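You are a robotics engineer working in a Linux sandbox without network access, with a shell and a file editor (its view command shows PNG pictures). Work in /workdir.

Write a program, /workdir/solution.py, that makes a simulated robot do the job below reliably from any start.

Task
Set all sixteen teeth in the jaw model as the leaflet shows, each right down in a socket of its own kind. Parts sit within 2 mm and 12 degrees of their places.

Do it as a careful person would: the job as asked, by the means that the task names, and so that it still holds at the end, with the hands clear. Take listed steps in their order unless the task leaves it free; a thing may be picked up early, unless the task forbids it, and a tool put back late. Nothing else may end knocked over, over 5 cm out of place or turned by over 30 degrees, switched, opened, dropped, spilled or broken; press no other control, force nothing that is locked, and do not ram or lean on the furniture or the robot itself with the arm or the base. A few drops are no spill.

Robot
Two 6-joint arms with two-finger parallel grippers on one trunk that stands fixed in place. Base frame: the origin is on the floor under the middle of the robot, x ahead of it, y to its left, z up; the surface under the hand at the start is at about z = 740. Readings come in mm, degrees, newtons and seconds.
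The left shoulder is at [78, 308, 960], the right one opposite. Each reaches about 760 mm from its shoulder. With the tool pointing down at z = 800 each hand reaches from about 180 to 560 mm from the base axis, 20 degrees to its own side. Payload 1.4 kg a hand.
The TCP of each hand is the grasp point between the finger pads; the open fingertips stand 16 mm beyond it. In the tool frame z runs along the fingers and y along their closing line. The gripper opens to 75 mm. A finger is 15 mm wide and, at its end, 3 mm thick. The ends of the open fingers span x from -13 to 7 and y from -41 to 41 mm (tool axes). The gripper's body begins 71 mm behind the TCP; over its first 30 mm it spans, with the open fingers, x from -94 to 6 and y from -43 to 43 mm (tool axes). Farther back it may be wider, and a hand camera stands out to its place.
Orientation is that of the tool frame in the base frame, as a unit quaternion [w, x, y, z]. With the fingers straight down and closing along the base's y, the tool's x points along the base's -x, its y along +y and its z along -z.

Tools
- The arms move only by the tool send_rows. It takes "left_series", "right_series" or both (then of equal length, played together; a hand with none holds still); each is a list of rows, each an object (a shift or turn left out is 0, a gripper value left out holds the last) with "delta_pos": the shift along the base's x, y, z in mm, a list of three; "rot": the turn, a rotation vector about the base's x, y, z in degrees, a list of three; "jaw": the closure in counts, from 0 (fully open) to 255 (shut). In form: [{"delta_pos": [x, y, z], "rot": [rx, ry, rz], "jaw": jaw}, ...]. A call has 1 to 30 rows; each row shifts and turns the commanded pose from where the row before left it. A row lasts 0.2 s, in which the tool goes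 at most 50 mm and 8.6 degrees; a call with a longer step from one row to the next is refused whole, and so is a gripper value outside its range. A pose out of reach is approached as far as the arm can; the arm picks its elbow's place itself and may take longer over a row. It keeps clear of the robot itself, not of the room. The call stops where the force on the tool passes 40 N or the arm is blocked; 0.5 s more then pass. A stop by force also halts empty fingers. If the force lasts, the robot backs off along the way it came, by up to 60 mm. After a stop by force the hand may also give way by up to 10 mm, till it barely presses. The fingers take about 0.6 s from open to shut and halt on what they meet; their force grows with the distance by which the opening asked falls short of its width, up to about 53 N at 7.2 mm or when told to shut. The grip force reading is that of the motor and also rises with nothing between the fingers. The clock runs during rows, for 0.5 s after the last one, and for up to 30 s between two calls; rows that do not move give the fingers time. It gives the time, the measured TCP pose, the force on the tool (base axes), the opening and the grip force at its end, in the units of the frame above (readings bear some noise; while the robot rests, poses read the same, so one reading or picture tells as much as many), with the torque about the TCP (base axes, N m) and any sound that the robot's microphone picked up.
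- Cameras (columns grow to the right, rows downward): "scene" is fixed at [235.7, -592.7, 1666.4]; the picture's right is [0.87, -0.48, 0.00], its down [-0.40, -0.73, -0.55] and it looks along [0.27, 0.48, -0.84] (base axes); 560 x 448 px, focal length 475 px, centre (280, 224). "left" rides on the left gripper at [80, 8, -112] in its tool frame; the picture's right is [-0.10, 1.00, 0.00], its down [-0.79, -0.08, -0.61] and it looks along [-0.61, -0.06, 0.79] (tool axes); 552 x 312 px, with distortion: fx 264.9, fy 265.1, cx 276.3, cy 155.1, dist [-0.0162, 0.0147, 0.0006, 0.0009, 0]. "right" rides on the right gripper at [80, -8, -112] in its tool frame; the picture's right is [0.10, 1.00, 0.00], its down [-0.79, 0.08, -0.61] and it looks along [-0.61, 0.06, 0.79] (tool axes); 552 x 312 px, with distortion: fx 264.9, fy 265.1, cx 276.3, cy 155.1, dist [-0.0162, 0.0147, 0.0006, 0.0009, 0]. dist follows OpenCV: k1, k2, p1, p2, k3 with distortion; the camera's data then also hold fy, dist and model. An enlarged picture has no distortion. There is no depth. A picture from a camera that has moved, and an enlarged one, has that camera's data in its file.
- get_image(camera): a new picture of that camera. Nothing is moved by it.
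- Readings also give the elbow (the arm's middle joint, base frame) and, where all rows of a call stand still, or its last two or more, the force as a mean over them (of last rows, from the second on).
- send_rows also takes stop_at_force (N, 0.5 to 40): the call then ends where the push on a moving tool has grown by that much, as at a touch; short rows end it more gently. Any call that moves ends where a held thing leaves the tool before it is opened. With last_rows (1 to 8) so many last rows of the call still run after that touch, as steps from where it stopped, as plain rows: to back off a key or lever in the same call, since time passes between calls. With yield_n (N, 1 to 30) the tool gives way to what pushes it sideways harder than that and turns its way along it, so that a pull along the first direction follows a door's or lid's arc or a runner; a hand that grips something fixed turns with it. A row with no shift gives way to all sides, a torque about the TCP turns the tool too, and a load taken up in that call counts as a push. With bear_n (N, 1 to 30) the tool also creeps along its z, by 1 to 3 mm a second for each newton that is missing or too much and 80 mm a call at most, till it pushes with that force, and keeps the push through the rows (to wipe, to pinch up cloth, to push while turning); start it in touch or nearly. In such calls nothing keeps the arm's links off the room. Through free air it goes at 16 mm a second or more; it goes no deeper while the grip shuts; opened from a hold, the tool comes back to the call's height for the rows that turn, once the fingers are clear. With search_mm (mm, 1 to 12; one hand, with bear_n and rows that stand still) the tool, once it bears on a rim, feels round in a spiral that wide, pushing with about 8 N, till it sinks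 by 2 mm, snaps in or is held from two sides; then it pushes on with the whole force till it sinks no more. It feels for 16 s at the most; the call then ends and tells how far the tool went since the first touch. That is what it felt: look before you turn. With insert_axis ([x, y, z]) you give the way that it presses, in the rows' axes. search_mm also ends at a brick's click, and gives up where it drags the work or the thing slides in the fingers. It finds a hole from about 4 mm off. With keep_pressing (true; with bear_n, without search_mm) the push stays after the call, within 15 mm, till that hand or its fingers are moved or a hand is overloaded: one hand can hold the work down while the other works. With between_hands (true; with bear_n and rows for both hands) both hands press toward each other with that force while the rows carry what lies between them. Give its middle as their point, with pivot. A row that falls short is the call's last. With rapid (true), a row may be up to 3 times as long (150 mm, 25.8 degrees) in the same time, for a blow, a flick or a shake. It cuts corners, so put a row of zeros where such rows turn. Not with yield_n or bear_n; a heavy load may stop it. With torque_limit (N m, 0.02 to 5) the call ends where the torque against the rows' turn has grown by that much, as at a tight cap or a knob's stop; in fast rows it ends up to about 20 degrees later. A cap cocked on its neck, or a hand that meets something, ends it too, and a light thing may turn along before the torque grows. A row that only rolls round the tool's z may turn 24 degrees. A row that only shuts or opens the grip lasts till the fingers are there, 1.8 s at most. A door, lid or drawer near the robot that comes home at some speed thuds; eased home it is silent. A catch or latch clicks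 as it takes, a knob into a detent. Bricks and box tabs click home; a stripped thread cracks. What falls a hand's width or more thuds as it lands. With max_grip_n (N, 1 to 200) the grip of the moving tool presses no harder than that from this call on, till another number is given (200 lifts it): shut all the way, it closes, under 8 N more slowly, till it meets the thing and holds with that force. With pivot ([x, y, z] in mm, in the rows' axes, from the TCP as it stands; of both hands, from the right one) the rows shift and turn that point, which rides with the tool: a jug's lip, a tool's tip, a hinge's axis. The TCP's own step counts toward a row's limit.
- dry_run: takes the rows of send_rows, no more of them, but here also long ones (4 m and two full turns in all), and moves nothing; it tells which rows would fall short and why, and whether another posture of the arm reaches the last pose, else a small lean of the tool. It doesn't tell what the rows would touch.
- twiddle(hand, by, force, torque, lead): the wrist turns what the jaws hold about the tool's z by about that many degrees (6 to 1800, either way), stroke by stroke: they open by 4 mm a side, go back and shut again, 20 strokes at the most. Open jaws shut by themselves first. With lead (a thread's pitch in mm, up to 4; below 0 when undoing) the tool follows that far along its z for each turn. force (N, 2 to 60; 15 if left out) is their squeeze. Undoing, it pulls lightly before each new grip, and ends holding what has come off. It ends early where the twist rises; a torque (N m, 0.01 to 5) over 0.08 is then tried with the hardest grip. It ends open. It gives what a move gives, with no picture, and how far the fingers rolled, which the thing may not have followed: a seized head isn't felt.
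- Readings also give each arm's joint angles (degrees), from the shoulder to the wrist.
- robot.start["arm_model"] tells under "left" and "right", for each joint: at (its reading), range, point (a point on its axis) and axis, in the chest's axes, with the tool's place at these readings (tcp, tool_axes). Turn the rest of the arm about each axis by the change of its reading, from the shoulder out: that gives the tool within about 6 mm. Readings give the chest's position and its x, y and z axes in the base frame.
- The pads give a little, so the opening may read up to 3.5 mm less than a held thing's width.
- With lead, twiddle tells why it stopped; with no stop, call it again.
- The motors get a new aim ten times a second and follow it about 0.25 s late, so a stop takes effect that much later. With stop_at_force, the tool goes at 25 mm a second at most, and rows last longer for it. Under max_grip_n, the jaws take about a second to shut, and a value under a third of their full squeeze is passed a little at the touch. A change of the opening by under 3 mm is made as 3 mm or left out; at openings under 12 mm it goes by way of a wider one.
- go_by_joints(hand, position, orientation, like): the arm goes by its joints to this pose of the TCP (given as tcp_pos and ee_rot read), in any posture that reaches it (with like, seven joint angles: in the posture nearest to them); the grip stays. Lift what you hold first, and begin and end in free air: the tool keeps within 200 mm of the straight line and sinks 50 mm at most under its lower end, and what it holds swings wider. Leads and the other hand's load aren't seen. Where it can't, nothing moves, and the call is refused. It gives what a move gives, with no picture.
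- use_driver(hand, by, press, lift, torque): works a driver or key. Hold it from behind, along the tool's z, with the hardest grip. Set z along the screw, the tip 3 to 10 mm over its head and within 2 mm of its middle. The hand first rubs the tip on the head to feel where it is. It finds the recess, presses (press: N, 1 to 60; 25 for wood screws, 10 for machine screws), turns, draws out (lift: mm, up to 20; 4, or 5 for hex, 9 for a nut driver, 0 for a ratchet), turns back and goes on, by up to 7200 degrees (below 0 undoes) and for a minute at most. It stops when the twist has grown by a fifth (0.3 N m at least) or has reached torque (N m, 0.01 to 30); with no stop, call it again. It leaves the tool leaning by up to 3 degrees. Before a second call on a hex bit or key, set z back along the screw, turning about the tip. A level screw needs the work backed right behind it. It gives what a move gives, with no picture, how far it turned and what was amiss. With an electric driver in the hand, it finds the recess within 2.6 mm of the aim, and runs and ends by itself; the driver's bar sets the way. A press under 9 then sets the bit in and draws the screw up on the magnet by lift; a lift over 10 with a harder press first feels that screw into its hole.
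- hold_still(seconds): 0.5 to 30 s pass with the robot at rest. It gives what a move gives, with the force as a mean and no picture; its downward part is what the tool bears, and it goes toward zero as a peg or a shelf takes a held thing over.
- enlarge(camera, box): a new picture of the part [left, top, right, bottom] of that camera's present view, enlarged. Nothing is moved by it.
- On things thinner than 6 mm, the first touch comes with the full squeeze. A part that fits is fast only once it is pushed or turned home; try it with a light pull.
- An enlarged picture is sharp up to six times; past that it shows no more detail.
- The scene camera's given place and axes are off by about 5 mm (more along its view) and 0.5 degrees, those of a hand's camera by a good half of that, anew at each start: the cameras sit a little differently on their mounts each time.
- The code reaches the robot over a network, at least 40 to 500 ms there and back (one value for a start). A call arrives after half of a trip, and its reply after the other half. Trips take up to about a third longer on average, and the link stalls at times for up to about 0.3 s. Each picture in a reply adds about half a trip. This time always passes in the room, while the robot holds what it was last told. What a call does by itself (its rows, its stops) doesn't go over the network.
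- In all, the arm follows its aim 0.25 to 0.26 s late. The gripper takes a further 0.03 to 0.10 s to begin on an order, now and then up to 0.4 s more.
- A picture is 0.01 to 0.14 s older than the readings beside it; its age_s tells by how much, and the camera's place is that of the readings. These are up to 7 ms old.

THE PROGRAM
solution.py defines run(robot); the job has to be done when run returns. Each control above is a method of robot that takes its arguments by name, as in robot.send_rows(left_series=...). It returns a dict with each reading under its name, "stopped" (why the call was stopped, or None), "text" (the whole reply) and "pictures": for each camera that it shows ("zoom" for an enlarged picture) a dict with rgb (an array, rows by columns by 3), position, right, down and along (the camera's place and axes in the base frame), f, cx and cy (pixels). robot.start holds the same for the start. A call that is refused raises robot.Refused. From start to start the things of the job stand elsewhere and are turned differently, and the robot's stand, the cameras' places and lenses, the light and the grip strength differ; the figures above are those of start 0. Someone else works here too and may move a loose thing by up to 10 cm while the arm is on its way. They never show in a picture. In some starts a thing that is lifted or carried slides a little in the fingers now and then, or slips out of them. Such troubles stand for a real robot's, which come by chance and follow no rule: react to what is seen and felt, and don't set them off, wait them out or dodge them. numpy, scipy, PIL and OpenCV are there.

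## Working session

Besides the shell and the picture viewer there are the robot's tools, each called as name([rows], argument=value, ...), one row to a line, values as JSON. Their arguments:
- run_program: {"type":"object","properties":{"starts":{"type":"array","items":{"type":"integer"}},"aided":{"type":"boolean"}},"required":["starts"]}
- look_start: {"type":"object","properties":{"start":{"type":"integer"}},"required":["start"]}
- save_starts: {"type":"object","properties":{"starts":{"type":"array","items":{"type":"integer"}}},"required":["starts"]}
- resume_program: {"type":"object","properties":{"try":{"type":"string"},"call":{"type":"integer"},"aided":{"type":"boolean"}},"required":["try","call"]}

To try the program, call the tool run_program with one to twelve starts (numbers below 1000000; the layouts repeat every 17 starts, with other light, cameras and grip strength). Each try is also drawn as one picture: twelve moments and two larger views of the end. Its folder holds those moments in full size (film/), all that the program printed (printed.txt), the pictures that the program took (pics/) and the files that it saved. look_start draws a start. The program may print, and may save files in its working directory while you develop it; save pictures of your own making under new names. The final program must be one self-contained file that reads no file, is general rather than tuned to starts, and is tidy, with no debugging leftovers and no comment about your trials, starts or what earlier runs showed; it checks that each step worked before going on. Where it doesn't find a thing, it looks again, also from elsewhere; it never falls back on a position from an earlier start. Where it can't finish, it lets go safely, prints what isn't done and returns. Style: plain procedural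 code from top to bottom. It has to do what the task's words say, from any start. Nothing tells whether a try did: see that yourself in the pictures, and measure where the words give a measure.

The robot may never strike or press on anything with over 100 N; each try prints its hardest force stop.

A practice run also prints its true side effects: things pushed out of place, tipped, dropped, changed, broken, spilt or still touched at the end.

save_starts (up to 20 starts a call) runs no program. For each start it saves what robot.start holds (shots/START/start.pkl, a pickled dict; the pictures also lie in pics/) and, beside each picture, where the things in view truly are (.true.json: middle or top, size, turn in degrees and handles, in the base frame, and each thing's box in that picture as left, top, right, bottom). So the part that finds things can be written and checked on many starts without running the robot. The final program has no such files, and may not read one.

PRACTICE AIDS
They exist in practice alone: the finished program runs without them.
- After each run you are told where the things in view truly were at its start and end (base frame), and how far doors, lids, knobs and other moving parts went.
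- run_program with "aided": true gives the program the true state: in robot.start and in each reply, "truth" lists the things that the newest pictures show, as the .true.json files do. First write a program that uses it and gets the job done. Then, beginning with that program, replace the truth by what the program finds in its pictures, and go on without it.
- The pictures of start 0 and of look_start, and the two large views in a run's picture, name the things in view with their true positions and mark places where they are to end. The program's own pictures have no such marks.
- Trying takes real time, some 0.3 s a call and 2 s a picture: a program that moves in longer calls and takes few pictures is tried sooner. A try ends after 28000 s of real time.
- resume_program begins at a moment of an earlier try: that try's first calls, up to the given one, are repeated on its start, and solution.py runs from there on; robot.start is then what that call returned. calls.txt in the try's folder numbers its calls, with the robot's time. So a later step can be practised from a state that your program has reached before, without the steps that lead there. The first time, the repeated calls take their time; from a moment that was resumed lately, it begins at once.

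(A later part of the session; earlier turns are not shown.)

```bash
cd /workdir && cat src/a_model.py src/b_see.py
```

```text
"""Set sixteen teeth from two trays into the jaw model, in the order of the leaflet."""
import itertools
from types import SimpleNamespace

import cv2
import numpy as np
from scipy.optimize import linear_sum_assignment
from scipy.spatial.transform import Rotation

# ---------------------------------------------------------------- the things (mm, degrees)

ORDER = ('wisdom tooth', 'molar', 'premolar', 'canine', 'incisor')
WISDOM, MOLAR, PREMOLAR, CANINE, INCISOR = ORDER
TABLE_Z, TRAY_Z, GUM_Z = 740.0, 776.0, 802.0

# A tooth's frame: origin in the middle of its neck, x along the row of teeth, z up.
# A crown is a stack of rounded rectangles: height, half size in x, half size in y.
CROWN = {
    WISDOM: [(0, 10.8, 11.5), (2.5, 12.6, 12.5), (7, 13.5, 13.6), (11.5, 13.5, 13.4), (15.5, 12.8, 12.8), (18.5, 9.6, 9.7), (20, 6, 7.3)],
    MOLAR: [(0, 13.8, 13.3), (3, 16, 14.7), (7.5, 16.9, 15.6), (12.5, 17, 15.3), (16.5, 16.3, 14.9), (20, 13, 11.9), (22, 8.6, 7.4)],
    PREMOLAR: [(0, 7.1, 10.7), (3.5, 9.8, 11.9), (8.5, 10.7, 12.6), (14, 10.7, 12.5), (19, 9, 12), (23, 3.3, 9), (25, 0.3, 5.6)],
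    CANINE: [(0, 7.1, 9.4), (4.5, 9.1, 10.7), (11.5, 10.5, 11), (17.5, 10.6, 9.7), (24.5, 8.1, 6.4), (29.5, 4.5, 3.4), (33, 0.8, 0.7)],
    INCISOR: [(0, 5.6, 7.7), (3.5, 6.4, 8.6), (9.5, 7.3, 9), (15.5, 7.9, 7.3), (21.5, 8.1, 4.3), (26, 8.1, 2.4), (28, 6.8, 0.5)],
}
SQUARENESS = {WISDOM: 3.2, MOLAR: 3.2, PREMOLAR: 2.8, CANINE: 2.5, INCISOR: 2.5}
ROOT = 27.7   # length; it tapers from the neck to a flat tip of these half sizes
TIP = {WISDOM: (5.1, 5.3), MOLAR: (7.2, 7), PREMOLAR: (3.3, 5), CANINE: (3.5, 4.5), INCISOR: (2.4, 3.4)}
MOUTH = {WISDOM: (11.8, 12.5), MOLAR: (14.6, 14.1), PREMOLAR: (7.95, 11.6), CANINE: (8, 10.4), INCISOR: (6.5, 8.65)}

# One half of the jaw; origin between the front sockets, x to the back: kind, x, y, turn.
SOCKETS = [(INCISOR, 0.0, 10.5, 82.4), (INCISOR, 5.7, 30.6, 64.0), (CANINE, 20.3, 48.5, 37.8),
           (PREMOLAR, 41.5, 61.2, 26.4), (PREMOLAR, 63.5, 70.8, 19.8), (MOLAR, 92.7, 79.7, 15.7),
           (MOLAR, 128.5, 89.0, 13.2), (WISDOM, 161.1, 96.4, 12.4)]
TRAY_HALF = (116, 66)
TRAY_HOLES = [(x, y) for y in (-33, 33) for x in (-87, -29, 29, 87)]
TRAYS = ('tray 1', 'tray 2')

# ---------------------------------------------------------------- the robot

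SIDE = {'left': 1, 'right': -1}
WRIST = np.array([-44, 0, -166.3])   # in the tool's frame
UPPER_ARM, FOREARM, ELBOW_BEND, WRIST_LINK = 264.0, 252.2, 13.77, 74.0
LIMITS = np.array([(-147, -87, 3, -87.5, 3, -117.5), (172, 117, 174, 87.5, 177, 117.5)])
# As the elbow straightens through these readings, the shift between the read and the true tool fades by these shares.
ELBOWS, FADE = np.array([62, 47, 38, 26]), np.array([0.2, 0.5, 0.3])
PLAY = np.array([0.1, 0.03, 0, 0, 0, 0])   # how far each joint trails its reading after a move
# A finger's sections: tool z, x of its back edge, thickness. Its front edge is at x = 7.
FINGER = np.array([(16, -6, 3), (6, -13, 4), (0, -19, 5), (-15, -33, 10), (-33, -52, 19), (-44, -72, 27), (-52, -90, 33)])
# Corners of a fingertip: tool x, distance outward from the pad, tool z.
FINGERTIP = np.array([(5.9, 0, 15.1), (-4.6, 0, 15.7), (6.6, 1, 15.6), (6.5, 2.9, 15.8), (-6, 1, 16), (7, 0, -8), (6.8, 6.5, -8), (-24.7, 0, -8.2)])


# ---------------------------------------------------------------- geometry

def turn(vector):
    return cv2.Rodrigues(np.radians(np.asarray(vector, float)))[0]


def turn_of(rotation):
    return np.degrees(cv2.Rodrigues(np.ascontiguousarray(rotation))[0].ravel())


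def pose(place=(0, 0, 0), rotation=np.eye(3)):
    result = np.eye(4)
    result[:3, :3], result[:3, 3] = rotation, place
    return result


def nudge(values):
    """The pose of a shift and a turn, six numbers."""
    return pose(values[:3], turn(values[3:]))


def flat(x, y, z, yaw):
    return pose((x, y, z), turn([0, 0, yaw]))


def inverse(frame):
    return pose(-frame[:3, 3] @ frame[:3, :3], frame[:3, :3].T)


def carry(frame, points):
    return np.asarray(points, float) @ frame[:3, :3].T + frame[:3, 3]


def raised(frame, height):
    return pose((0, 0, height)) @ frame


def pointing(yaw, pitch, roll=0):
    """Fingers down, then leant away from the camera by pitch and sideways by roll."""
    return turn([0, 0, yaw]) @ turn([0, -pitch, 0]) @ turn([roll, 0, 0]) @ np.diag([-1.0, 1, -1])


def directions(count=150):
    """Unit vectors spread evenly over the sphere."""
    z, angle = np.linspace(-0.99, 0.99, count), np.arange(count) * np.pi * (3 - 5 ** 0.5)
    return np.stack([np.sqrt(1 - z * z) * np.cos(angle), np.sqrt(1 - z * z) * np.sin(angle), z], 1)


def rings(sections, power=2.8):
    """Points round a stack of rounded rectangles."""
    angle = np.linspace(0, 2 * np.pi, 24, endpoint=False)
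    c, s = np.cos(angle), np.sin(angle)
    radius = (abs(c) ** power + abs(s) ** power) ** (-1 / power)
    return np.concatenate([np.stack([a * radius * c, b * radius * s, z + 0 * c], 1) for z, a, b in sections])


def crown_points(kind):
    return rings(CROWN[kind], SQUARENESS[kind])


def root_points(kind, length=ROOT):
    neck = np.array(CROWN[kind][0])
    return rings([neck, neck + (np.array([-ROOT, *TIP[kind]]) - neck) * length / ROOT], 2.4)


def tooth_points(kind):
    return np.vstack([crown_points(kind), root_points(kind)])


def width(kind, axis):
    """Across the row of teeth (axis 0) or along it (axis 1)."""
    return 2 * max(section[2 - axis] for section in CROWN[kind])


# ---------------------------------------------------------------- kinematics

def forward(hand, q):
    """The tool's pose at these joint angles."""
    side = SIDE[hand]
    lean = np.radians([q[1], q[1] + q[2] - ELBOW_BEND, q[1] + q[2] + q[3]])
    links = np.array([UPPER_ARM, FOREARM, WRIST_LINK])
    swing = turn([0, 0, -side * q[0]])
    wrist = np.array([60, side * 300, 960]) + swing @ [20 + links @ np.sin(lean), 0, links @ np.cos(lean)]
    rotation = (swing @ turn([0, np.degrees(lean[2]) - 180, 0]) @ turn([side * (q[4] - 90), 0, 0])
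                @ turn([0, 0, side * q[5]]) @ np.diag([-1.0, 1, -1]))
    return pose(wrist - rotation @ WRIST, rotation)


def joints(hand, frame):
    """Joint angles for one pose or an array of poses, and the reach that is left over."""
    side, rotation = SIDE[hand], frame[..., :3, :3]
    wrist = frame[..., :3, 3] + rotation @ WRIST - [60, side * 300, 960]
    swing = np.arctan2(wrist[..., 1], wrist[..., 0])
    c, s = np.cos(swing)[..., None], np.sin(swing)[..., None]
    out = c * rotation[..., 0, :] + s * rotation[..., 1, :]
    across = c * rotation[..., 1, :] - s * rotation[..., 0, :]
    up = rotation[..., 2, :]
    lean = np.arctan2(out[..., 2], up[..., 2]) % (2 * np.pi)
    r = np.hypot(wrist[..., 0], wrist[..., 1]) - 20 - WRIST_LINK * np.sin(lean)
    z = wrist[..., 2] - WRIST_LINK * np.cos(lean)
    bend = np.arccos(np.clip((r * r + z * z - UPPER_ARM ** 2 - FOREARM ** 2) / (2 * UPPER_ARM * FOREARM), -1, 1))
    upper = np.arctan2(r, z) - np.arctan2(FOREARM * np.sin(bend), UPPER_ARM + FOREARM * np.cos(bend))
    axis = np.sin(lean)[..., None] * up - np.cos(lean)[..., None] * out
    q = np.stack([-side * swing, upper, bend, lean - upper - bend, side * np.arcsin(np.clip(across[..., 2], -1, 1)),
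                  -side * np.arctan2(axis[..., 1], -axis[..., 0])], -1)
    return np.degrees(q) + [0, 0, ELBOW_BEND, -ELBOW_BEND, 90, 0], UPPER_ARM + FOREARM - np.hypot(r, z)


# ---------------------------------------------------------------- what is believed
# One Kalman filter holds all that is uncertain: each arm's joint errors, base and camera mount,
# the scene camera's place, the places of jaw and trays, and the pose of one tooth, held or lying loose.

SPREAD = {'scene': [6, 6, 6, 0.5, 0.5, 0.5], 'tooth': [1, 1, 1, 1, 1, 1]}
for _name in ('jaw',) + TRAYS:
    SPREAD[_name] = [15, 15, 0.5, 4]
for _name in SIDE:
    SPREAD[_name + ' joints'] = [1.2, 1.5, 1.5, 3, 2.5, 2.5]
    SPREAD[_name + ' base'] = [10, 8, 6, 0.3, 0.3, 0.3]
    SPREAD[_name + ' camera'] = [4, 4, 5, 0.3, 0.3, 0.3]
for _name in SIDE:
    SPREAD[_name + ' stretch'] = [3, 3, 2] * len(FADE)
_ends = np.cumsum([len(spread) for spread in SPREAD.values()])
SLOT = {name: np.arange(end - len(SPREAD[name]), end) for name, end in zip(SPREAD, _ends)}

W = SimpleNamespace()   # the robot, the belief and the state of the job


def believe(name, values, spread):
    """Forget what was known of this part of the belief and start from these values."""
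    slot = SLOT[name]
    W.x[slot] = values
    W.cov[slot, :] = W.cov[:, slot] = 0
    W.cov[slot, slot] = np.square(spread)


def drift(name, variance):
    W.cov[SLOT[name], SLOT[name]] += variance


def stretch(hand, q, x):
    """The further shift of the tool with the elbow nearly straight."""
    stages = np.clip((q[..., 2:3] - ELBOWS[:-1]) / np.diff(ELBOWS), 0, 1)
    return stages @ (x[SLOT[hand + ' stretch']].reshape(-1, 3) - np.outer(FADE, x[SLOT[hand + ' base'][:3]]))


def true_tool(hand, q, x):
    return pose(stretch(hand, q, x)) @ nudge(x[SLOT[hand + ' base']]) @ forward(hand, q + x[SLOT[hand + ' joints']])


def read_joints(hand, frames, rounds=12):
    """The readings at which the tool truly is at these poses, and the reach left over."""
    base, aim = inverse(nudge(W.x[SLOT[hand + ' base']])), frames.copy()
    for _ in range(rounds):
        q, spare = joints(hand, base @ aim)
        q -= W.x[SLOT[hand + ' joints']]
        aim[..., :3, 3] += 0.8 * (frames[..., :3, 3] - stretch(hand, q, W.x) - aim[..., :3, 3])
    return q + W.play[hand], spare


def thing(name, x=None):
    """The pose of jaw, tray or loose tooth in the room; of a held tooth, in the tool's frame."""
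    values = (W.x if x is None else x)[SLOT[name]]
    return W.tooth @ nudge(values) if name == 'tooth' else flat(*values)


def seat(hole):
    return thing(hole.body) @ hole.frame


def camera_pose(shot, x):
    if shot.camera == 'scene':
        return shot.frame @ nudge(x[SLOT['scene']])
    return true_tool(shot.camera, shot.q, x) @ W.mount[shot.camera] @ nudge(x[SLOT[shot.camera + ' camera']])


def in_camera(shot, body, x):
    """A body's pose in the frame of the camera that took the shot."""
    if body in ('tool', 'held'):
        tool = inverse(W.mount[shot.camera] @ nudge(x[SLOT[shot.camera + ' camera']]))
        return tool if body == 'tool' else tool @ thing('tooth', x)
    return inverse(camera_pose(shot, x)) @ thing(body, x)


# ---------------------------------------------------------------- pictures

def picture_pose(picture):
    u, _, v = np.linalg.svd(np.array([picture['right'], picture['down'], picture['along']]).T)
    return pose(picture['position'], u @ v)


def grey_gains(rgb):
    """Channel gains that take out a camera's colour cast and exposure."""
    pixels = rgb.reshape(-1, 3).astype(np.float32)
    pixels = pixels[(pixels.min(1) > 70) & (pixels.max(1) < 245) & (pixels.max(1) < 1.3 * pixels.min(1))]
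    cast = np.median(pixels / pixels.mean(1, keepdims=True), 0)
    return (1 / cast).astype(np.float32)


def develop(camera, picture, gap):
    """A shot: the camera's data and, for each look, an image that is high on what has that look."""
    rgb = cv2.GaussianBlur(picture['rgb'].astype(np.float32) * W.gains[camera], (0, 0), 0.7)
    r, g, b = rgb.transpose(2, 0, 1)
    low, high = rgb.min(2), rgb.max(2)
    shot = SimpleNamespace(camera=camera, frame=picture_pose(picture), f=picture['f'], gap=gap, rgb=rgb,
                           centre=np.array([picture['cx'], picture['cy']]), size=np.array(r.shape[::-1]))
    shot.looks = {'crown': 2 * low - high + 0.5 * np.minimum(r - b, 0),
                  'root': 2 * (g - b) + 0.3 * g,
                  'socket': np.where((r > 1.12 * g) | (g > 150), -g, np.nan),
                  'hole': np.where(b > r, -b, np.nan),
                  'finger': -g,
                  'any': np.dstack([g, b, 3 * (b - r)]),
                  'gum': np.clip((r - np.maximum(g, b)) / 25, 0, 1) * np.clip((g - 60) / 40, 0, 1),
                  'bare root': (g - b > 0.2 * (r + 10)) & (r > 60),
                  'tan': np.clip(np.min([(g - b) / (r + 10) / 0.1 - 0.5, 3 - (r - g) / (r + 10) / 0.1, (r - g + 3) / 8, r / 50 - 1], 0), 0, 1),
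                  'tray': np.clip((b - r) / (b + 20) / 0.2, 0, 1) * np.clip((b - 50) / 40, 0, 1)}
    if camera != 'scene':
        shot.q = joints(camera, shot.frame @ inverse(W.mount[camera]))[0] - W.play[camera]
        travel = np.abs(shot.q - W.last_q.get(camera, shot.q)).max()
        drift(camera + ' joints', 0.06 ** 2 + 0.2 ** 2 * min(travel / 40, 1))
        drift(camera + ' stretch', (shot.q[2] < ELBOWS[0]) * (0.2 ** 2 + min(travel / 20, 1)))
        W.last_q[camera] = shot.q
    return shot


def pixels(shot, points):
    return points[:, :2] / np.maximum(points[:, 2:], 1) * shot.f + shot.centre


def sample(image, uv):
    uv = uv.astype(np.float32) - 0.5
    return cv2.remap(image, uv[..., 0], uv[..., 1], cv2.INTER_LINEAR, borderValue=(np.nan,) * 3)


# ---------------------------------------------------------------- fitting outlines
# A part is a convex set of points on a body, with a look (or None, if it only hides others).

def part(body, points, look, hole=None):
    return SimpleNamespace(body=body, points=points, look=look, hole=hole)


def hole_part(hole, kind, full):
    if full:
        return part(hole.body, carry(hole.frame, crown_points(kind)), 'crown', hole)
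    return part(hole.body, carry(hole.frame, rings([(0, *MOUTH[kind])])), 'socket' if hole.body == 'jaw' else 'hole', hole)


def rim_part(tray):
    return part(tray, np.array([(x * TRAY_HALF[0], y * TRAY_HALF[1], 0.0) for x in (1, -1) for y in (1, -1)]), 'any')


def tooth_parts(body, kind, root=ROOT):
    return [part(body, crown_points(kind), 'crown')] + [part(body, root_points(kind, root), 'root')] * (root > 0)


def cover(parts):
    return [part(p.body, p.points, None) for p in parts]


def body_parts(body):
    if body == 'tooth':
        crowns = [hole_part(hole, hole.kind, True) for hole in W.holes if hole.full]
        return tooth_parts(body, W.loose.kind, W.loose.root) + cover(crowns)
    parts = [hole_part(hole, hole.kind, hole.full) for hole in W.holes if hole.body == body]
    return parts if body == 'jaw' else parts + [rim_part(body)]


def hand_parts(shot, look=None):
    """The fingers and the gripper's body, as a hand's own camera sees them."""
    if shot.camera == 'scene':
        return []
    shank = [(x, y, z) for z, back, thick in [(-6, -24, 7), *FINGER[3:]] for x in (back, 7) for y in (0, thick)]
    parts = [part('tool', np.array(list(itertools.product((-94, 8), (-75, 75), (-55, -85))), float), None)]
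    for side in (1, -1):
        for points, its_look in ((shank, None), (FINGERTIP, look)):
            parts.append(part('tool', (np.array(points) + [0, shot.gap / 2, 0]) * [1, side, 1], its_look))
    return parts


def outlines(shot, parts, x):
    """For each part, points along what can be seen of its outline, with their pixels and outward normals."""
    frames = {body: in_camera(shot, body, x) for body in {p.body for p in parts}}
    seen = [carry(frames[p.body], p.points) for p in parts]
    hidden = np.zeros(shot.size[::-1], np.uint8)
    result = []
    depth = [np.linalg.norm(points.mean(0)) + 1000 * ((p.look == 'any') - (p.body == 'held')) for p, points in zip(parts, seen)]
    for i in np.argsort(depth):
        if seen[i][:, 2].min() < 15:
            continue
        corners = pixels(shot, seen[i])
        hull = cv2.convexHull(corners.astype(np.float32), returnPoints=False).ravel()
        if parts[i].look:
            hull = np.append(hull, hull[0])
            sides = np.diff(corners[hull], axis=0)
            lengths = np.linalg.norm(sides, axis=1) + 1e-9
            along = np.append(0, np.cumsum(lengths))
            scale = shot.f / seen[i][:, 2].mean()
            at = np.arange(0.3, along[-1], max(1.5 * scale, 2))
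            points = np.stack([np.interp(at, along, column) for column in parts[i].points[hull].T], 1)
            normal = (sides[:, ::-1] * [1, -1] / lengths[:, None])[np.searchsorted(along, at) - 1]
            uv = pixels(shot, carry(frames[parts[i].body], points))
            free = ((uv > 3) & (uv < shot.size - 3)).all(1)
            free[free] = hidden[uv[free, 1].astype(int), uv[free, 0].astype(int)] == 0
            if free.any():
                result.append(SimpleNamespace(part=parts[i], points=points[free], uv=uv[free], normal=normal[free],
                                              scale=scale, share=free.mean()))
        border = [np.round(np.clip(corners[hull], -5000, 5000)).astype(np.int32)]
        cv2.fillPoly(hidden, border, 1)
        cv2.polylines(hidden, border, True, 1, 2)
    return result


def find_edges(shot, line, reach):
    """How many pixels outside each outline point the picture shows an edge; nan where it shows none."""
    reach = max(reach * line.scale, 2.0)
    steps, half = np.linspace(-reach, reach, 41), max(1.0, reach / 6)
    inner, outer = (sample(shot.looks[line.part.look], line.uv[:, None] + line.normal[:, None] * (steps + d)[:, None])
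                    for d in (-half, half))
    contrast = np.nan_to_num(inner - outer)
    if contrast.ndim == 3:
        contrast = np.abs(contrast).max(2)
    best = (contrast * (1 - 0.4 * (steps / reach) ** 2)).argmax(1)
    good = (contrast[np.arange(len(best)), best] > 10) & (best > 0) & (best < 40)
    return np.where(good, steps[best], np.nan)


def agreement(shot, lines):
    """The share of the outline points at which the picture shows an edge, and their number."""
    hits = [np.abs(find_edges(shot, line, 2.5)) < max(0.7 * line.scale, 0.7) for line in lines]
    return (np.concatenate(hits).mean(), sum(map(len, hits))) if hits else (0.0, 0)


def evidence(shot, line, reach, frame, slopes, step):
    """Normal equations from one outline. It may be a little off as a whole: wider, or shifted."""
    offset = find_edges(shot, line, reach)
    good = np.isfinite(offset)
    offset, normal, points = offset[good], line.normal[good], np.pad(line.points[good], ((0, 0), (0, 1)), constant_values=1)
    seen = points @ frame[:3].T
    outward = np.column_stack([normal, -(normal * seen[:, :2]).sum(1) / seen[:, 2]]) * shot.f / seen[:, 2:]
    slope = np.einsum('kij,mj,mi->mk', slopes[:, :3], points, outward)
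    rows = np.column_stack([slope, np.hypot(0.15, 0.25 * line.scale) * np.column_stack([normal, np.full(len(normal), 1.5)])])
    weighted = rows.T / (0.4 ** 2 + (0.5 * line.scale) ** 2 + (offset * 3 / reach) ** 2)
    normals = weighted @ np.column_stack([rows, offset + slope @ step])
    normals[-3:, -4:-1] += np.eye(3)
    normals = normals[:-3] - normals[:-3, -4:-1] @ np.linalg.solve(normals[-3:, -4:-1], normals[-3:])
    return normals[:, :-4], normals[:, -1]


def fit(shot, parts, start=None, reaches=(5, 3.5, 2.5, 2, 1.5)):
    """The belief that brings the parts' outlines onto the picture's edges (iterated Kalman update)."""
    x = (W.x if start is None else start).copy()
    bodies = {p.body for p in parts if p.look}
    names = [body for body in bodies if body in SLOT] + ['tooth'] * ('held' in bodies)
    names += ['scene'] if shot.camera == 'scene' else [shot.camera + what for what in (' joints', ' base', ' stretch', ' camera')]
    used, eye = np.concatenate([SLOT[name] for name in names]), np.eye(len(x))
    for reach in reaches:
        frames = {body: in_camera(shot, body, x) for body in bodies}
        slopes = {body: np.array([(in_camera(shot, body, x + 0.01 * eye[k]) - frames[body]) / 0.01 for k in used]) for body in bodies}
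        information, pull = 0 * eye, 0 * x
        for line in outlines(shot, parts, x):
            more, towards = evidence(shot, line, reach, frames[line.part.body], slopes[line.part.body], (x - W.x)[used])
            information[np.ix_(used, used)] += more
            pull[used] += towards
        cov = np.linalg.solve(eye + W.cov @ information, W.cov)
        x = W.x + cov @ pull
    lines = outlines(shot, parts, x)
    share, count = agreement(shot, lines)
    return SimpleNamespace(x=x, cov=(cov + cov.T) / 2, lines=lines, share=share, count=count)


def best_fit(shot, parts, enough, tries=20):
    """A fit from the belief and, while none is good enough, from guesses round it."""
    best = None
    for attempt in range(tries):
        guess = W.random.multivariate_normal(W.x, 4 * W.cov, check_valid='ignore') if attempt else W.x
        result = fit(shot, parts, guess, (8, 5, 3.5, 2.5, 2, 1.5))
        if best is None or result.share * result.count > best.share * best.count:
            best = result
        if best.share > enough:
            break
    return best


def accept(result):
    W.x, W.cov = result.x, result.cov


# ---------------------------------------------------------------- searching for jaw and trays

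def top_view(shot, x, look, middle, half, z, step):
    """The picture as seen from above on the plane at height z; rows run along x, columns along y."""
    grid = np.arange(-half, half + 1, step)
    points = np.stack(np.meshgrid(middle[0] + grid, middle[1] + grid, [z], indexing='ij'), -1).reshape(-1, 3)
    uv = pixels(shot, carry(inverse(camera_pose(shot, x)), points)).reshape(len(grid), len(grid), 2)
    return np.nan_to_num(sample(shot.looks[look], uv))


def template(body, yaw, half, step, sharp):
    """High where the gum, or a tray's top, would show from above; low round about, and in the holes if the picture is sharp."""
    image = np.zeros((2 * int(half / step) + 1,) * 2, np.float32)

    def corners(points):
        return [np.round(carry(flat(0, 0, 0, yaw), points)[:, 1::-1] / step + len(image) // 2).astype(np.int32)]

    holes = [hole for hole in W.holes if hole.body == body]
    if body == 'jaw':
        arch = corners(sorted((hole.frame[:3, 3] for hole in holes), key=lambda place: place[1]))
        cv2.polylines(image, arch, False, -0.5, int(64 / step))
        cv2.polylines(image, arch, False, 1, int(42 / step))
    else:
        for border, value in ((22, -0.7), (0, 1)):
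            a, b = np.add(TRAY_HALF, border)
            cv2.fillPoly(image, corners([(a, b, 0), (-a, b, 0), (-a, -b, 0), (a, -b, 0)]), value)
    for hole in holes:
        cv2.fillPoly(image, corners(carry(hole.frame, rings([(0, *MOUTH[hole.kind])]))), -1.5 if sharp or body != 'jaw' else 0.5)
    return image


def likeliest(shots, x, body, span, yaws, keep_off=()):
    """The belief x with the body put where one of the pictures most looks like it, within span of its place."""
    step, half = 3, 222 if body == 'jaw' else 165
    span, middle = step * int(span / step), x[SLOT[body]]
    scores = -np.inf
    for shot in shots:
        view = top_view(shot, x, 'gum' if body == 'jaw' else 'tray', middle, span + half, middle[2], step)
        patterns = [template(body, yaw, half, step, shot.camera != 'scene') for yaw in yaws]
        scores = np.maximum(scores, [cv2.matchTemplate(view, pattern, cv2.TM_CCORR) for pattern in patterns])
    grid = np.arange(-span, span + 1, step)
    xs, ys = np.meshgrid(middle[0] + grid, middle[1] + grid, indexing='ij')
    for place, radius in keep_off:
        scores[:, np.hypot(xs - place[0], ys - place[1]) < radius] = -np.inf
    k, i, j = np.unravel_index(scores.argmax(), scores.shape)
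    x = x.copy()
    x[SLOT[body]] = xs[i, j], ys[i, j], middle[2], yaws[k]
    return x


def lock_on(shot, body, parts, enough=0.85, tries=40):
    """Fit a body that may be centimetres from where it is believed, from many guesses."""
    best = None
    for attempt in range(tries):
        guess = W.random.multivariate_normal(W.x, W.cov, check_valid='ignore') if attempt else W.x
        guess = likeliest([shot], guess, body, 60, guess[SLOT[body]][3] + np.arange(-10, 11, 2.5))
        guess[SLOT[body][:2]] += W.random.normal(0, 3, 2)
        result = fit(shot, parts, guess, (9, 7, 5, 3.5, 2.5, 2, 1.5))
        if best is None or result.share * result.count > best.share * best.count:
            best = result
        if best.share > enough:
            break
    return best
```

```bash
cd /workdir && cat src/c_plan.py src/d_move.py
```

```text
# ---------------------------------------------------------------- room to move

def hand_points(hand, gap):
    """Points on the underside of fingers, gripper and camera, each with the clearance it needs."""
    points = []
    for z in np.linspace(16, -52, 18):
        back, thick = (np.interp(-z, -FINGER[:, 0], FINGER[:, k]) for k in (1, 2))
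        points += [(x, side * (gap / 2 + y), z, 1.5) for x in np.linspace(back, 7, 4) for y in (0, thick / 2, thick) for side in (1, -1)]
    for y in np.linspace(-1, 1, 9):
        points += [(x, y * (gap / 2 + 33), -55, 4) for x in np.linspace(-94, 8, 8)]
        points += [(x, y * half, z, 4) for x in (-94, 8) for half, z in ((gap / 2 + 33, -68), (45, -88))]
    camera = np.array([83, 8 * SIDE[hand], -112])
    for way in itertools.product((-1, 0, 1), repeat=3):
        if any(way):
            points.append((*(camera + 16 * np.array(way) / np.linalg.norm(way)), 5))
    points += [(x, x * camera[1] / 83, -110, 4) for x in (10, 30, 50)]
    return np.array(points)


def swept_points(hand):
    points = hand_points(hand, max(W.gap[hand], 40))
    if W.held and W.held.hand == hand:
        points = np.vstack([points, np.pad(carry(thing('tooth'), root_points(W.held.kind)), ((0, 0), (0, 1)))])
    return points


def height_map(but=None):
    """The height of whatever stands on the table, in cells of 1 mm from x = 0, y = -900."""
    blocks = []

    def block(frame, x0, x1, y0, y1, top):
        blocks.append((top, carry(frame, [(x0, y0, 0), (x1, y0, 0), (x1, y1, 0), (x0, y1, 0)])))

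    jaw = thing('jaw')
    block(jaw, -40, 220, -132, 132, TABLE_Z + 13)
    for distance, height in ((250, 60), (270, 160), (305, 280)):   # the leaflet leans back behind the jaw
        block(jaw, distance, 600, -900, 900, TABLE_Z + height)
    for side in (1, -1):
        block(jaw, 186, 236, side * 88, side * 128, GUM_Z + 30)
        block(jaw, 145, 600, side * 485, side * 900, TABLE_Z + 280)   # the bench beyond the work counts as taken
    for tray in TRAYS:
        block(thing(tray), -TRAY_HALF[0] - 2, TRAY_HALF[0] + 2, -TRAY_HALF[1] - 2, TRAY_HALF[1] + 2, TRAY_Z)
    for hole in W.holes:
        frame = seat(hole)
        if hole.body == 'jaw':
            block(frame, -24, 24, -23, 23, GUM_Z)
        if hole.full and hole is not but:
            for (_, a0, b0), (z, a1, b1) in zip(CROWN[hole.kind], CROWN[hole.kind][1:]):
                blocks.append((frame[2, 3] + z, carry(frame, rings([(0, max(a0, a1) + 1, max(b0, b1) + 1)]))))
    if W.loose and W.loose is not but:
        points = carry(thing('tooth'), tooth_points(W.loose.kind))
        blocks.append((points[:, 2].max(), cv2.convexHull(points[:, :2].astype(np.float32))[:, 0]))
    heights = np.full((1100, 1800), TABLE_Z, np.float32)
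    for top, corners in sorted(blocks, key=lambda item: item[0]):
        cv2.fillPoly(heights, [np.round(corners[:, 1::-1] + [900, 0]).astype(np.int32)], float(top))
    return heights


def height_at(heights, points):
    return heights[np.clip(points[..., 0] + 0.5, 0, 1099).astype(int), np.clip(points[..., 1] + 900.5, 0, 1799).astype(int)]


def clearance(heights, frames, points):
    """For each tool pose, the least height by which the points clear things, beyond what they need."""
    at = points[:, :3] @ frames[:, :3, :3].transpose(0, 2, 1) + frames[:, None, :3, 3]
    return (at[..., 2] - points[:, 3] - height_at(heights, at)).min(1)


def tightness(room):
    """A cost that is small while there is room, steep once the margin is eaten into, and then infinite."""
    return np.where(room > -3, np.exp(-np.maximum(room, 0) / 4) - 8 * np.minimum(room, 0), np.inf)


def reach_cost(hand, frames, least=3):
    """The joints' limits hold for the readings and for the true angles alike."""
    read, spare = read_joints(hand, frames, 5)
    angles = abs(np.array([read, joints(hand, frames)[0]]) - [0, 0, 0, 0, 90, 0]).max(0)
    return 1.5 * tightness(np.minimum(spare - least, ([80, 110, 135, 85, 78, 114] - angles).min(-1)))


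def pose_cost(hand, frames, rise, heights, gap):
    """The cost of working at each tool pose, coming down to it from rise above."""
    cost = reach_cost(hand, frames) + reach_cost(hand, raised(frames, rise), 2) / 2
    fine = np.isfinite(cost)
    if fine.any():
        points = hand_points(hand, gap)
        tips, rest = (clearance(heights, frames[fine], points[which]) for which in (points[:, 2] > -5, points[:, 2] <= -5))
        cost[fine] += tightness(np.where(tips > 0, rest, np.minimum(tips, rest)))
    return cost


# ---------------------------------------------------------------- choosing grips

HALF_TURN = flat(0, 0, 0, 180)
PAD = np.array([0.5, 0, 11])   # the spot between the pads that takes the crown
# A grip: across the tooth (0) or along the row (1), pitch, roll.
GRIPS = np.array(list(itertools.product((0, 1), range(-15, 67, 3), (0, -5, 5, -10, 10, -15, 15))))
GRIP_HEIGHT = {WISDOM: (9, 10), MOLAR: (10, 11), PREMOLAR: (11, 12), CANINE: (10.5, 16), INCISOR: (9, 21.5)}
GRIP_COST = 1.5 * GRIPS[:, 0] + ((GRIPS[:, 1] - 15) / 40) ** 2 + 0.3 * abs(GRIPS[:, 2])
# A way to let go: height over the seat, lean, twist.
RELEASES = sorted(((0.12 * lift + 0.4 * lean + 0.15 * abs(twist), lift, lean, twist)
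                   for lift in (4, 9, 13, 17) for lean in (0, 7) for twist in (0, -8, 8)))


def grip_poses(kind):
    """The tool's pose in the tooth's frame for every grip."""
    frames = []
    for axis, pitch, roll in GRIPS:
        rotation = pointing(90 * axis, pitch, roll)
        corners = np.array([(x, y * (width(kind, axis) / 2 + 8), 16) for x in (-6, 7) for y in (1, -1)])
        height = max(GRIP_HEIGHT[kind][axis], 2.5 - ((corners - PAD) @ rotation[2]).min())
        frames.append(pose([0, 0, height] - rotation @ PAD, rotation))
    return np.array(frames)


def pick_costs(hand, hole, grips):
    """For every grip on the tooth in this hole: its cost and the tooth's frame to use (it has two like sides)."""
    heights, costs = height_map(hole), np.zeros((2, len(grips)))
    for k, flip in enumerate((np.eye(4), HALF_TURN)):
        for axis in (0, 1):
            own = GRIPS[:, 0] == axis
            costs[k, own] = pose_cost(hand, seat(hole) @ flip @ grips[own], 38, heights, width(hole.kind, axis) + 10)
    return costs.min(0), np.array([np.eye(4), HALF_TURN])[costs.argmin(0)]


def place_costs(hand, hole, grips, gap, heights):
    """For every grip: the cost of the best way to let go into this hole, and the tooth's pose in the hole's frame."""
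    best, frames = np.full(len(grips), np.inf), np.tile(np.eye(4), (len(grips), 1, 1))
    across = abs(grips[:, 1, 1]) > abs(grips[:, 0, 1])
    for (base, lift, lean, twist), flip, axis in itertools.product(RELEASES, (0, 180), (0, 1)):
        todo = np.nonzero((best > base) & (across != axis))[0]
        if len(todo):
            tooth = flat(0, 0, 0, flip + twist) @ nudge([0, 0, 0, lean * axis, -lean * (1 - axis), 0]) @ pose((0, 0, lift))
            cost = base + pose_cost(hand, seat(hole) @ tooth @ grips[todo], 34 - lift, heights, gap[todo].max() + 6)
            better = cost < best[todo]
            best[todo[better]], frames[todo[better]] = cost[better], tooth
    return best, frames


def holes_of(kind, in_jaw, full):
    return [hole for hole in W.holes if hole.kind == kind and (hole.body == 'jaw') == in_jaw and hole.full == full]


def best_move(kind, sources, targets):
    """The next move from a source to a target, such that the others still find one each. A loose tooth is the first source."""
    grips, heights = grip_poses(kind), height_map(W.loose)
    gap = np.array([width(kind, axis) for axis in GRIPS[:, 0]])
    table, moves = np.full((len(sources), len(targets)), 999.0), {}
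    for hand in SIDE:
        picks = [pick_costs(hand, hole, grips) for hole in sources]
        some = np.nonzero(np.isfinite([cost for cost, _ in picks]).any(0))[0]
        for j, target in enumerate(targets):
            placing = place_costs(hand, target, grips[some], gap[some], heights)[0]
            for i, (picking, flips) in enumerate(picks):
                total = picking[some] + placing + GRIP_COST[some]
                if len(some) and total.min() < table[i, j]:
                    k = some[total.argmin()]
                    table[i, j] = total.min()
                    moves[i, j] = SimpleNamespace(hand=hand, source=sources[i], target=target, grip=flips[k] @ grips[k],
                                                  opening=gap[k] + 10, width=gap[k], cost=total.min())
    pairs = [pair for pair in zip(*linear_sum_assignment(table)) if pair in moves and (pair[0] == 0 or not W.loose)]
    return min((moves[pair] for pair in pairs), key=lambda move: move.cost - 10 * move.target.frame[0, 3], default=None)


# Turns of the tool in the room for gripping a loose tooth anyhow, and for laying one down.
ATTITUDES = np.array(list(itertools.product(range(0, 360, 15), range(-30, 51, 10), (0, -15, 15, -30, 30))))
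TURNS = np.array([pointing(*attitude) for attitude in ATTITUDES])


def laying_costs(hand, kind, tooth):
    """Tool poses that put a tooth, held so, on a free spot of the table, and their costs. Its root should face the arm."""
    heights, shoulder = height_map(W.loose), np.array([60, SIDE[hand] * 300, TABLE_Z])
    spots = np.array([(x, SIDE[hand] * y, TABLE_Z) for x in (325, 350) for y in range(0, 261, 20)])
    reach = np.linalg.norm(spots - shoulder, axis=1)
    room = cv2.distanceTransform((heights <= TABLE_Z).astype(np.uint8), cv2.DIST_L2, 3)
    beyond = height_at(room, spots + 50 * (spots - shoulder) / reach[:, None])
    spot = spots[np.argmin(3 * np.maximum(85 - beyond, 0) + abs(reach - 330) + abs(spots[:, 1]) / 4)]
    frames = np.array([pose(spot - rotation @ tooth[:3, 3], rotation) for rotation in TURNS[ATTITUDES[:, 2] == 0]])
    points = np.vstack([hand_points(hand, 40)[:24], np.pad(carry(tooth, tooth_points(kind)), ((0, 0), (0, 1)))])
    frames[:, 2, 3] += 3 - clearance(np.full_like(heights, TABLE_Z), frames, points)
    axes = frames[:, :3, :3] @ tooth[:3, 2]
    askew = np.arccos(np.clip(axes @ (spot - shoulder) / np.linalg.norm(spot - shoulder), -1, 1))
    return frames, pose_cost(hand, frames, 60, heights, 50) + 4 * askew + 20 * (axes[:, 2] - 0.15) ** 2


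def fetching_move(loose):
    """A grip on a loose tooth that is good enough to lay it down better."""
    frame, heights, moves = seat(loose), height_map(loose), []
    points = carry(frame, tooth_points(loose.kind))
    lengthwise = (TURNS[:, :, 1] @ frame[:3, 2]) ** 2
    middles = frame[:3, 3] + np.outer(10 - 10 * lengthwise ** 2, frame[:3, 2])
    spans = np.einsum('kpi,ki->kp', points - middles[:, None], TURNS[:, :, 1])
    middles += TURNS[:, :, 1] * ((spans.max(1) + spans.min(1)) / 2)[:, None]
    openings = np.minimum(4 * np.ceil((np.ptp(spans, axis=1) + 8 + abs(ATTITUDES[:, 2]) / 4) / 4), 75)
    base = 12 * lengthwise * (1 - lengthwise) + 3 * lengthwise + abs(ATTITUDES[:, 2]) / 8
    for hand, lift, opening in itertools.product(SIDE, (0, 3), np.unique(openings)):
        own = np.nonzero(openings == opening)[0]
        frames = np.array([pose(middles[k] + [0, 0, lift] - TURNS[k] @ PAD, TURNS[k]) for k in own])
        costs = base[own] + lift / 3 + pose_cost(hand, frames, 45, heights, opening)
        moves += [SimpleNamespace(hand=hand, source=loose, target=None, grip=inverse(frame) @ goal, opening=opening, width=None, cost=cost)
                  for goal, cost in zip(frames, costs) if np.isfinite(cost)]
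    moves = sorted(moves, key=lambda move: move.cost)[:30]
    return min(moves, key=lambda move: move.cost + laying_costs(move.hand, loose.kind, inverse(move.grip))[1].min() / 2, default=None)


def plan(kind):
    """What to move next: a loose tooth first, and by way of a tray or the table where no grip leads to a socket."""
    waiting, sockets, spare = holes_of(kind, False, True), holes_of(kind, True, False), holes_of(kind, False, False)
    if W.loose:
        return best_move(kind, [W.loose] + waiting, sockets) or best_move(kind, [W.loose], spare) or fetching_move(W.loose)
    return waiting and (best_move(kind, waiting, sockets) or best_move(kind, waiting, spare))

# ---------------------------------------------------------------- moving

class Trouble(Exception):
    """A step has not worked."""


def note(reply):
    for hand in SIDE:
        w, *rest = reply[hand + '_ee_rot']
        W.read[hand] = pose(reply[hand + '_tcp_pos'], Rotation.from_quat([*rest, w]).as_matrix())
        q = joints(hand, W.read[hand])[0]
        W.play[hand] = np.clip(W.play[hand] + (q - W.q.get(hand, q)) / 2, -PLAY, PLAY)
        W.q[hand] = q
        W.gap[hand] = reply[hand + '_finger_gap']
    return reply


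def tool(hand):
    """Where the tool truly is."""
    return true_tool(hand, W.q[hand] - W.play[hand], W.x)


def apart(a, b):
    """How far apart two poses are; a millimetre of height counts as 0.4 and a degree as 0.7."""
    return np.hypot(np.linalg.norm((a - b)[:3, 3] * [1, 1, 0.4]), 0.7 * np.linalg.norm(turn_of(a[:3, :3] @ b[:3, :3].T)))


def follow(hand, frames, pace=40):
    """Command these poses one after the other. False if the arm was stopped."""
    rows = []
    for frame in frames:
        shift, spin = frame[:3, 3] - W.command[hand][:3, 3], turn_of(frame[:3, :3] @ W.command[hand][:3, :3].T)
        count = int(max(np.linalg.norm(shift) / pace, np.linalg.norm(spin) / 7)) + 1
        rows += [{'delta_pos': (shift / count).tolist(), 'rot': (spin / count).tolist()}] * count
        W.command[hand] = frame
    for first in range(0, len(rows), 30):
        reply = note(W.robot.send_rows(**{hand + '_series': rows[first:first + 30]}))
        stopped = reply['stopped'] or 'out of reach' in reply['text']
        dropped = W.held and W.held.hand == hand and (W.gap[hand] < 7 or 'left the tool' in reply['text'])
        if stopped or dropped:
            W.command[hand] = W.read[hand]
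        if dropped:
            W.held, W.astray = None, tool(hand)[:3, 3]
            raise Trouble('the tooth slipped from the fingers')
        if stopped:
            return False
    return True


def steer(hand, *goals, pace=12):
    """Move the tool straight to each goal, with a lead for what the soft joints have lately lagged."""
    W.lag[hand] += 0.55 * (np.clip(joints(hand, W.command[hand])[0] - W.q[hand], -2, 2) - W.lag[hand])
    way = [read_joints(hand, within_reach(hand, goal))[0] + W.lag[hand] for goal in goals]
    return follow(hand, [forward(hand, np.clip(q, *LIMITS)) for q in way], pace)


def settle(hand, goal, within=1.0, tries=4):
    """Steer to the goal until the soft joints have truly got there."""
    for _ in range(tries):
        if apart(tool(hand), goal) < within:
            break
        if not steer(hand, goal):
            raise Trouble('the hand met something')


def within_reach(hand, goal):
    """The goal, drawn back toward the shoulder as far as the arm needs."""
    for _ in range(5):
        missing = 2 - read_joints(hand, goal)[1]
        way = np.array([60, SIDE[hand] * 300]) - goal[:2, 3]
        goal = pose((*(max(missing, 0) * way / np.linalg.norm(way)), 0)) @ goal
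    return goal


def route(hand, start, end):
    """A way through joint space from start to end, lifted at the shoulder as far as needed to clear everything."""
    heights, points = np.maximum(cv2.dilate(height_map(), np.ones((13, 13))), GUM_Z + 25), swept_points(hand)
    options = []
    for lift in (0, 4, 8, 12, 17, 23, 30):
        corners = [start, end]
        corners[1:1] = [q + [0, -lift, 0, np.clip(84 - q[3], 0, lift), 0, 0] for q in corners]
        legs = [np.linspace(a, b, int(np.max(abs(b - a) / [3, 3, 3, 5, 5, 5])) + 2)[1:] for a, b in zip(corners, corners[1:])]
        room = clearance(heights, np.array([true_tool(hand, q, W.x) for q in np.linspace(corners[1], corners[2], 40)]), points).min()
        options.append((room, np.vstack(legs if lift else legs[1:2])))
        if room > 15:
            break
    return max(options, key=lambda option: option[0])[1]


def travel(hand, goal=None, q=None):
    """Swing through free air to a pose of the tool, or to these joint readings."""
    if hand != W.active:
        other, W.active = W.active, hand
        if other:
            park(other)
    end = read_joints(hand, within_reach(hand, goal))[0] if q is None else q
    way, W.lag[hand] = route(hand, joints(hand, W.command[hand])[0], end), np.zeros(6)
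    if not follow(hand, [forward(hand, np.clip(q, *LIMITS)) for q in way]):
        raise Trouble('the arm was stopped on its way')


def park(hand):
    end = joints(hand, pose((170, SIDE[hand] * 500, 1010), pointing(SIDE[hand] * 60, 0)))[0]
    follow(hand, [forward(hand, q) for q in route(hand, joints(hand, W.command[hand])[0], end)])


def set_gap(hand, gap):
    note(W.robot.send_rows(**{hand + '_series': [{'jaw': int(round(255 * (1 - min(gap, 75) / 75)))}]}))


def let_go(hand, rise):
    """Open the fingers a little and draw them up."""
    set_gap(hand, W.gap[hand] + 7)
    W.held = None
    steer(hand, raised(tool(hand), rise), pace=8)


# ---------------------------------------------------------------- looking

WIDE, CLOSE = (0, 0, 552, 312), (104, 0, 448, 195)


def take(camera, box=None):
    if box is None:
        return develop(camera, W.robot.get_image(camera=camera)['pictures'][camera], 0)
    return develop(camera, W.robot.enlarge(camera=camera, box=list(box))['pictures']['zoom'], W.gap.get(camera, 0))


def view_pose(hand, point, distance, pitch=0, swing=0):
    """A tool pose whose camera has the point just above the fingertips in its picture."""
    radial = np.degrees(np.arctan2(point[1] - SIDE[hand] * 300, point[0] - 60))
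    frames, costs = [], []
    for yaw, lean, further in itertools.product((0, -20, 20), range(-15, 60, 5), (0, -40, 40)):
        rotation = pointing(radial + swing + yaw, lean)
        camera = point - (distance + further) * rotation @ [-0.39, 0, 0.92]
        frames.append(pose(camera - rotation @ W.mount[hand][:3, 3], rotation))
        costs.append(abs(yaw) / 10 + abs(lean - pitch) / 5 + abs(further) / 20)
    frames = np.array(frames)
    costs = costs + reach_cost(hand, frames, 10) + 999 * (clearance(height_map(), frames, hand_points(hand, 75)) < 40)
    return frames[costs.argmin()] if costs.min() < 999 else None


def look_at(hand, point, distance, pitch=0, swing=0):
    goal = view_pose(hand, np.asarray(point, float), distance, pitch, swing)
    if goal is None:
        raise Trouble('no view of the place')
    travel(hand, goal)
    return take(hand, WIDE)


def scene_parts(shot, body):
    """All that a shot may show of a body, with the fingers and what they hold."""
    holding = W.held and W.held.hand == shot.camera
    return body_parts(body) + hand_parts(shot) + (cover(tooth_parts('held', W.held.kind)) if holding else [])


def refresh(shot, body, tries=20):
    """Correct the belief by what the shot shows of a body. False if the two do not match."""
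    result = best_fit(shot, scene_parts(shot, body), 0.65, tries)
    if result.share >= 0.5:
        accept(result)
    return result.share >= 0.5


def track(hand, body, box):
    shot = take(hand, box)
    if not refresh(shot, body):
        W.unsure = body
        raise Trouble('the ' + body + ' is not where it was')
    return shot
```

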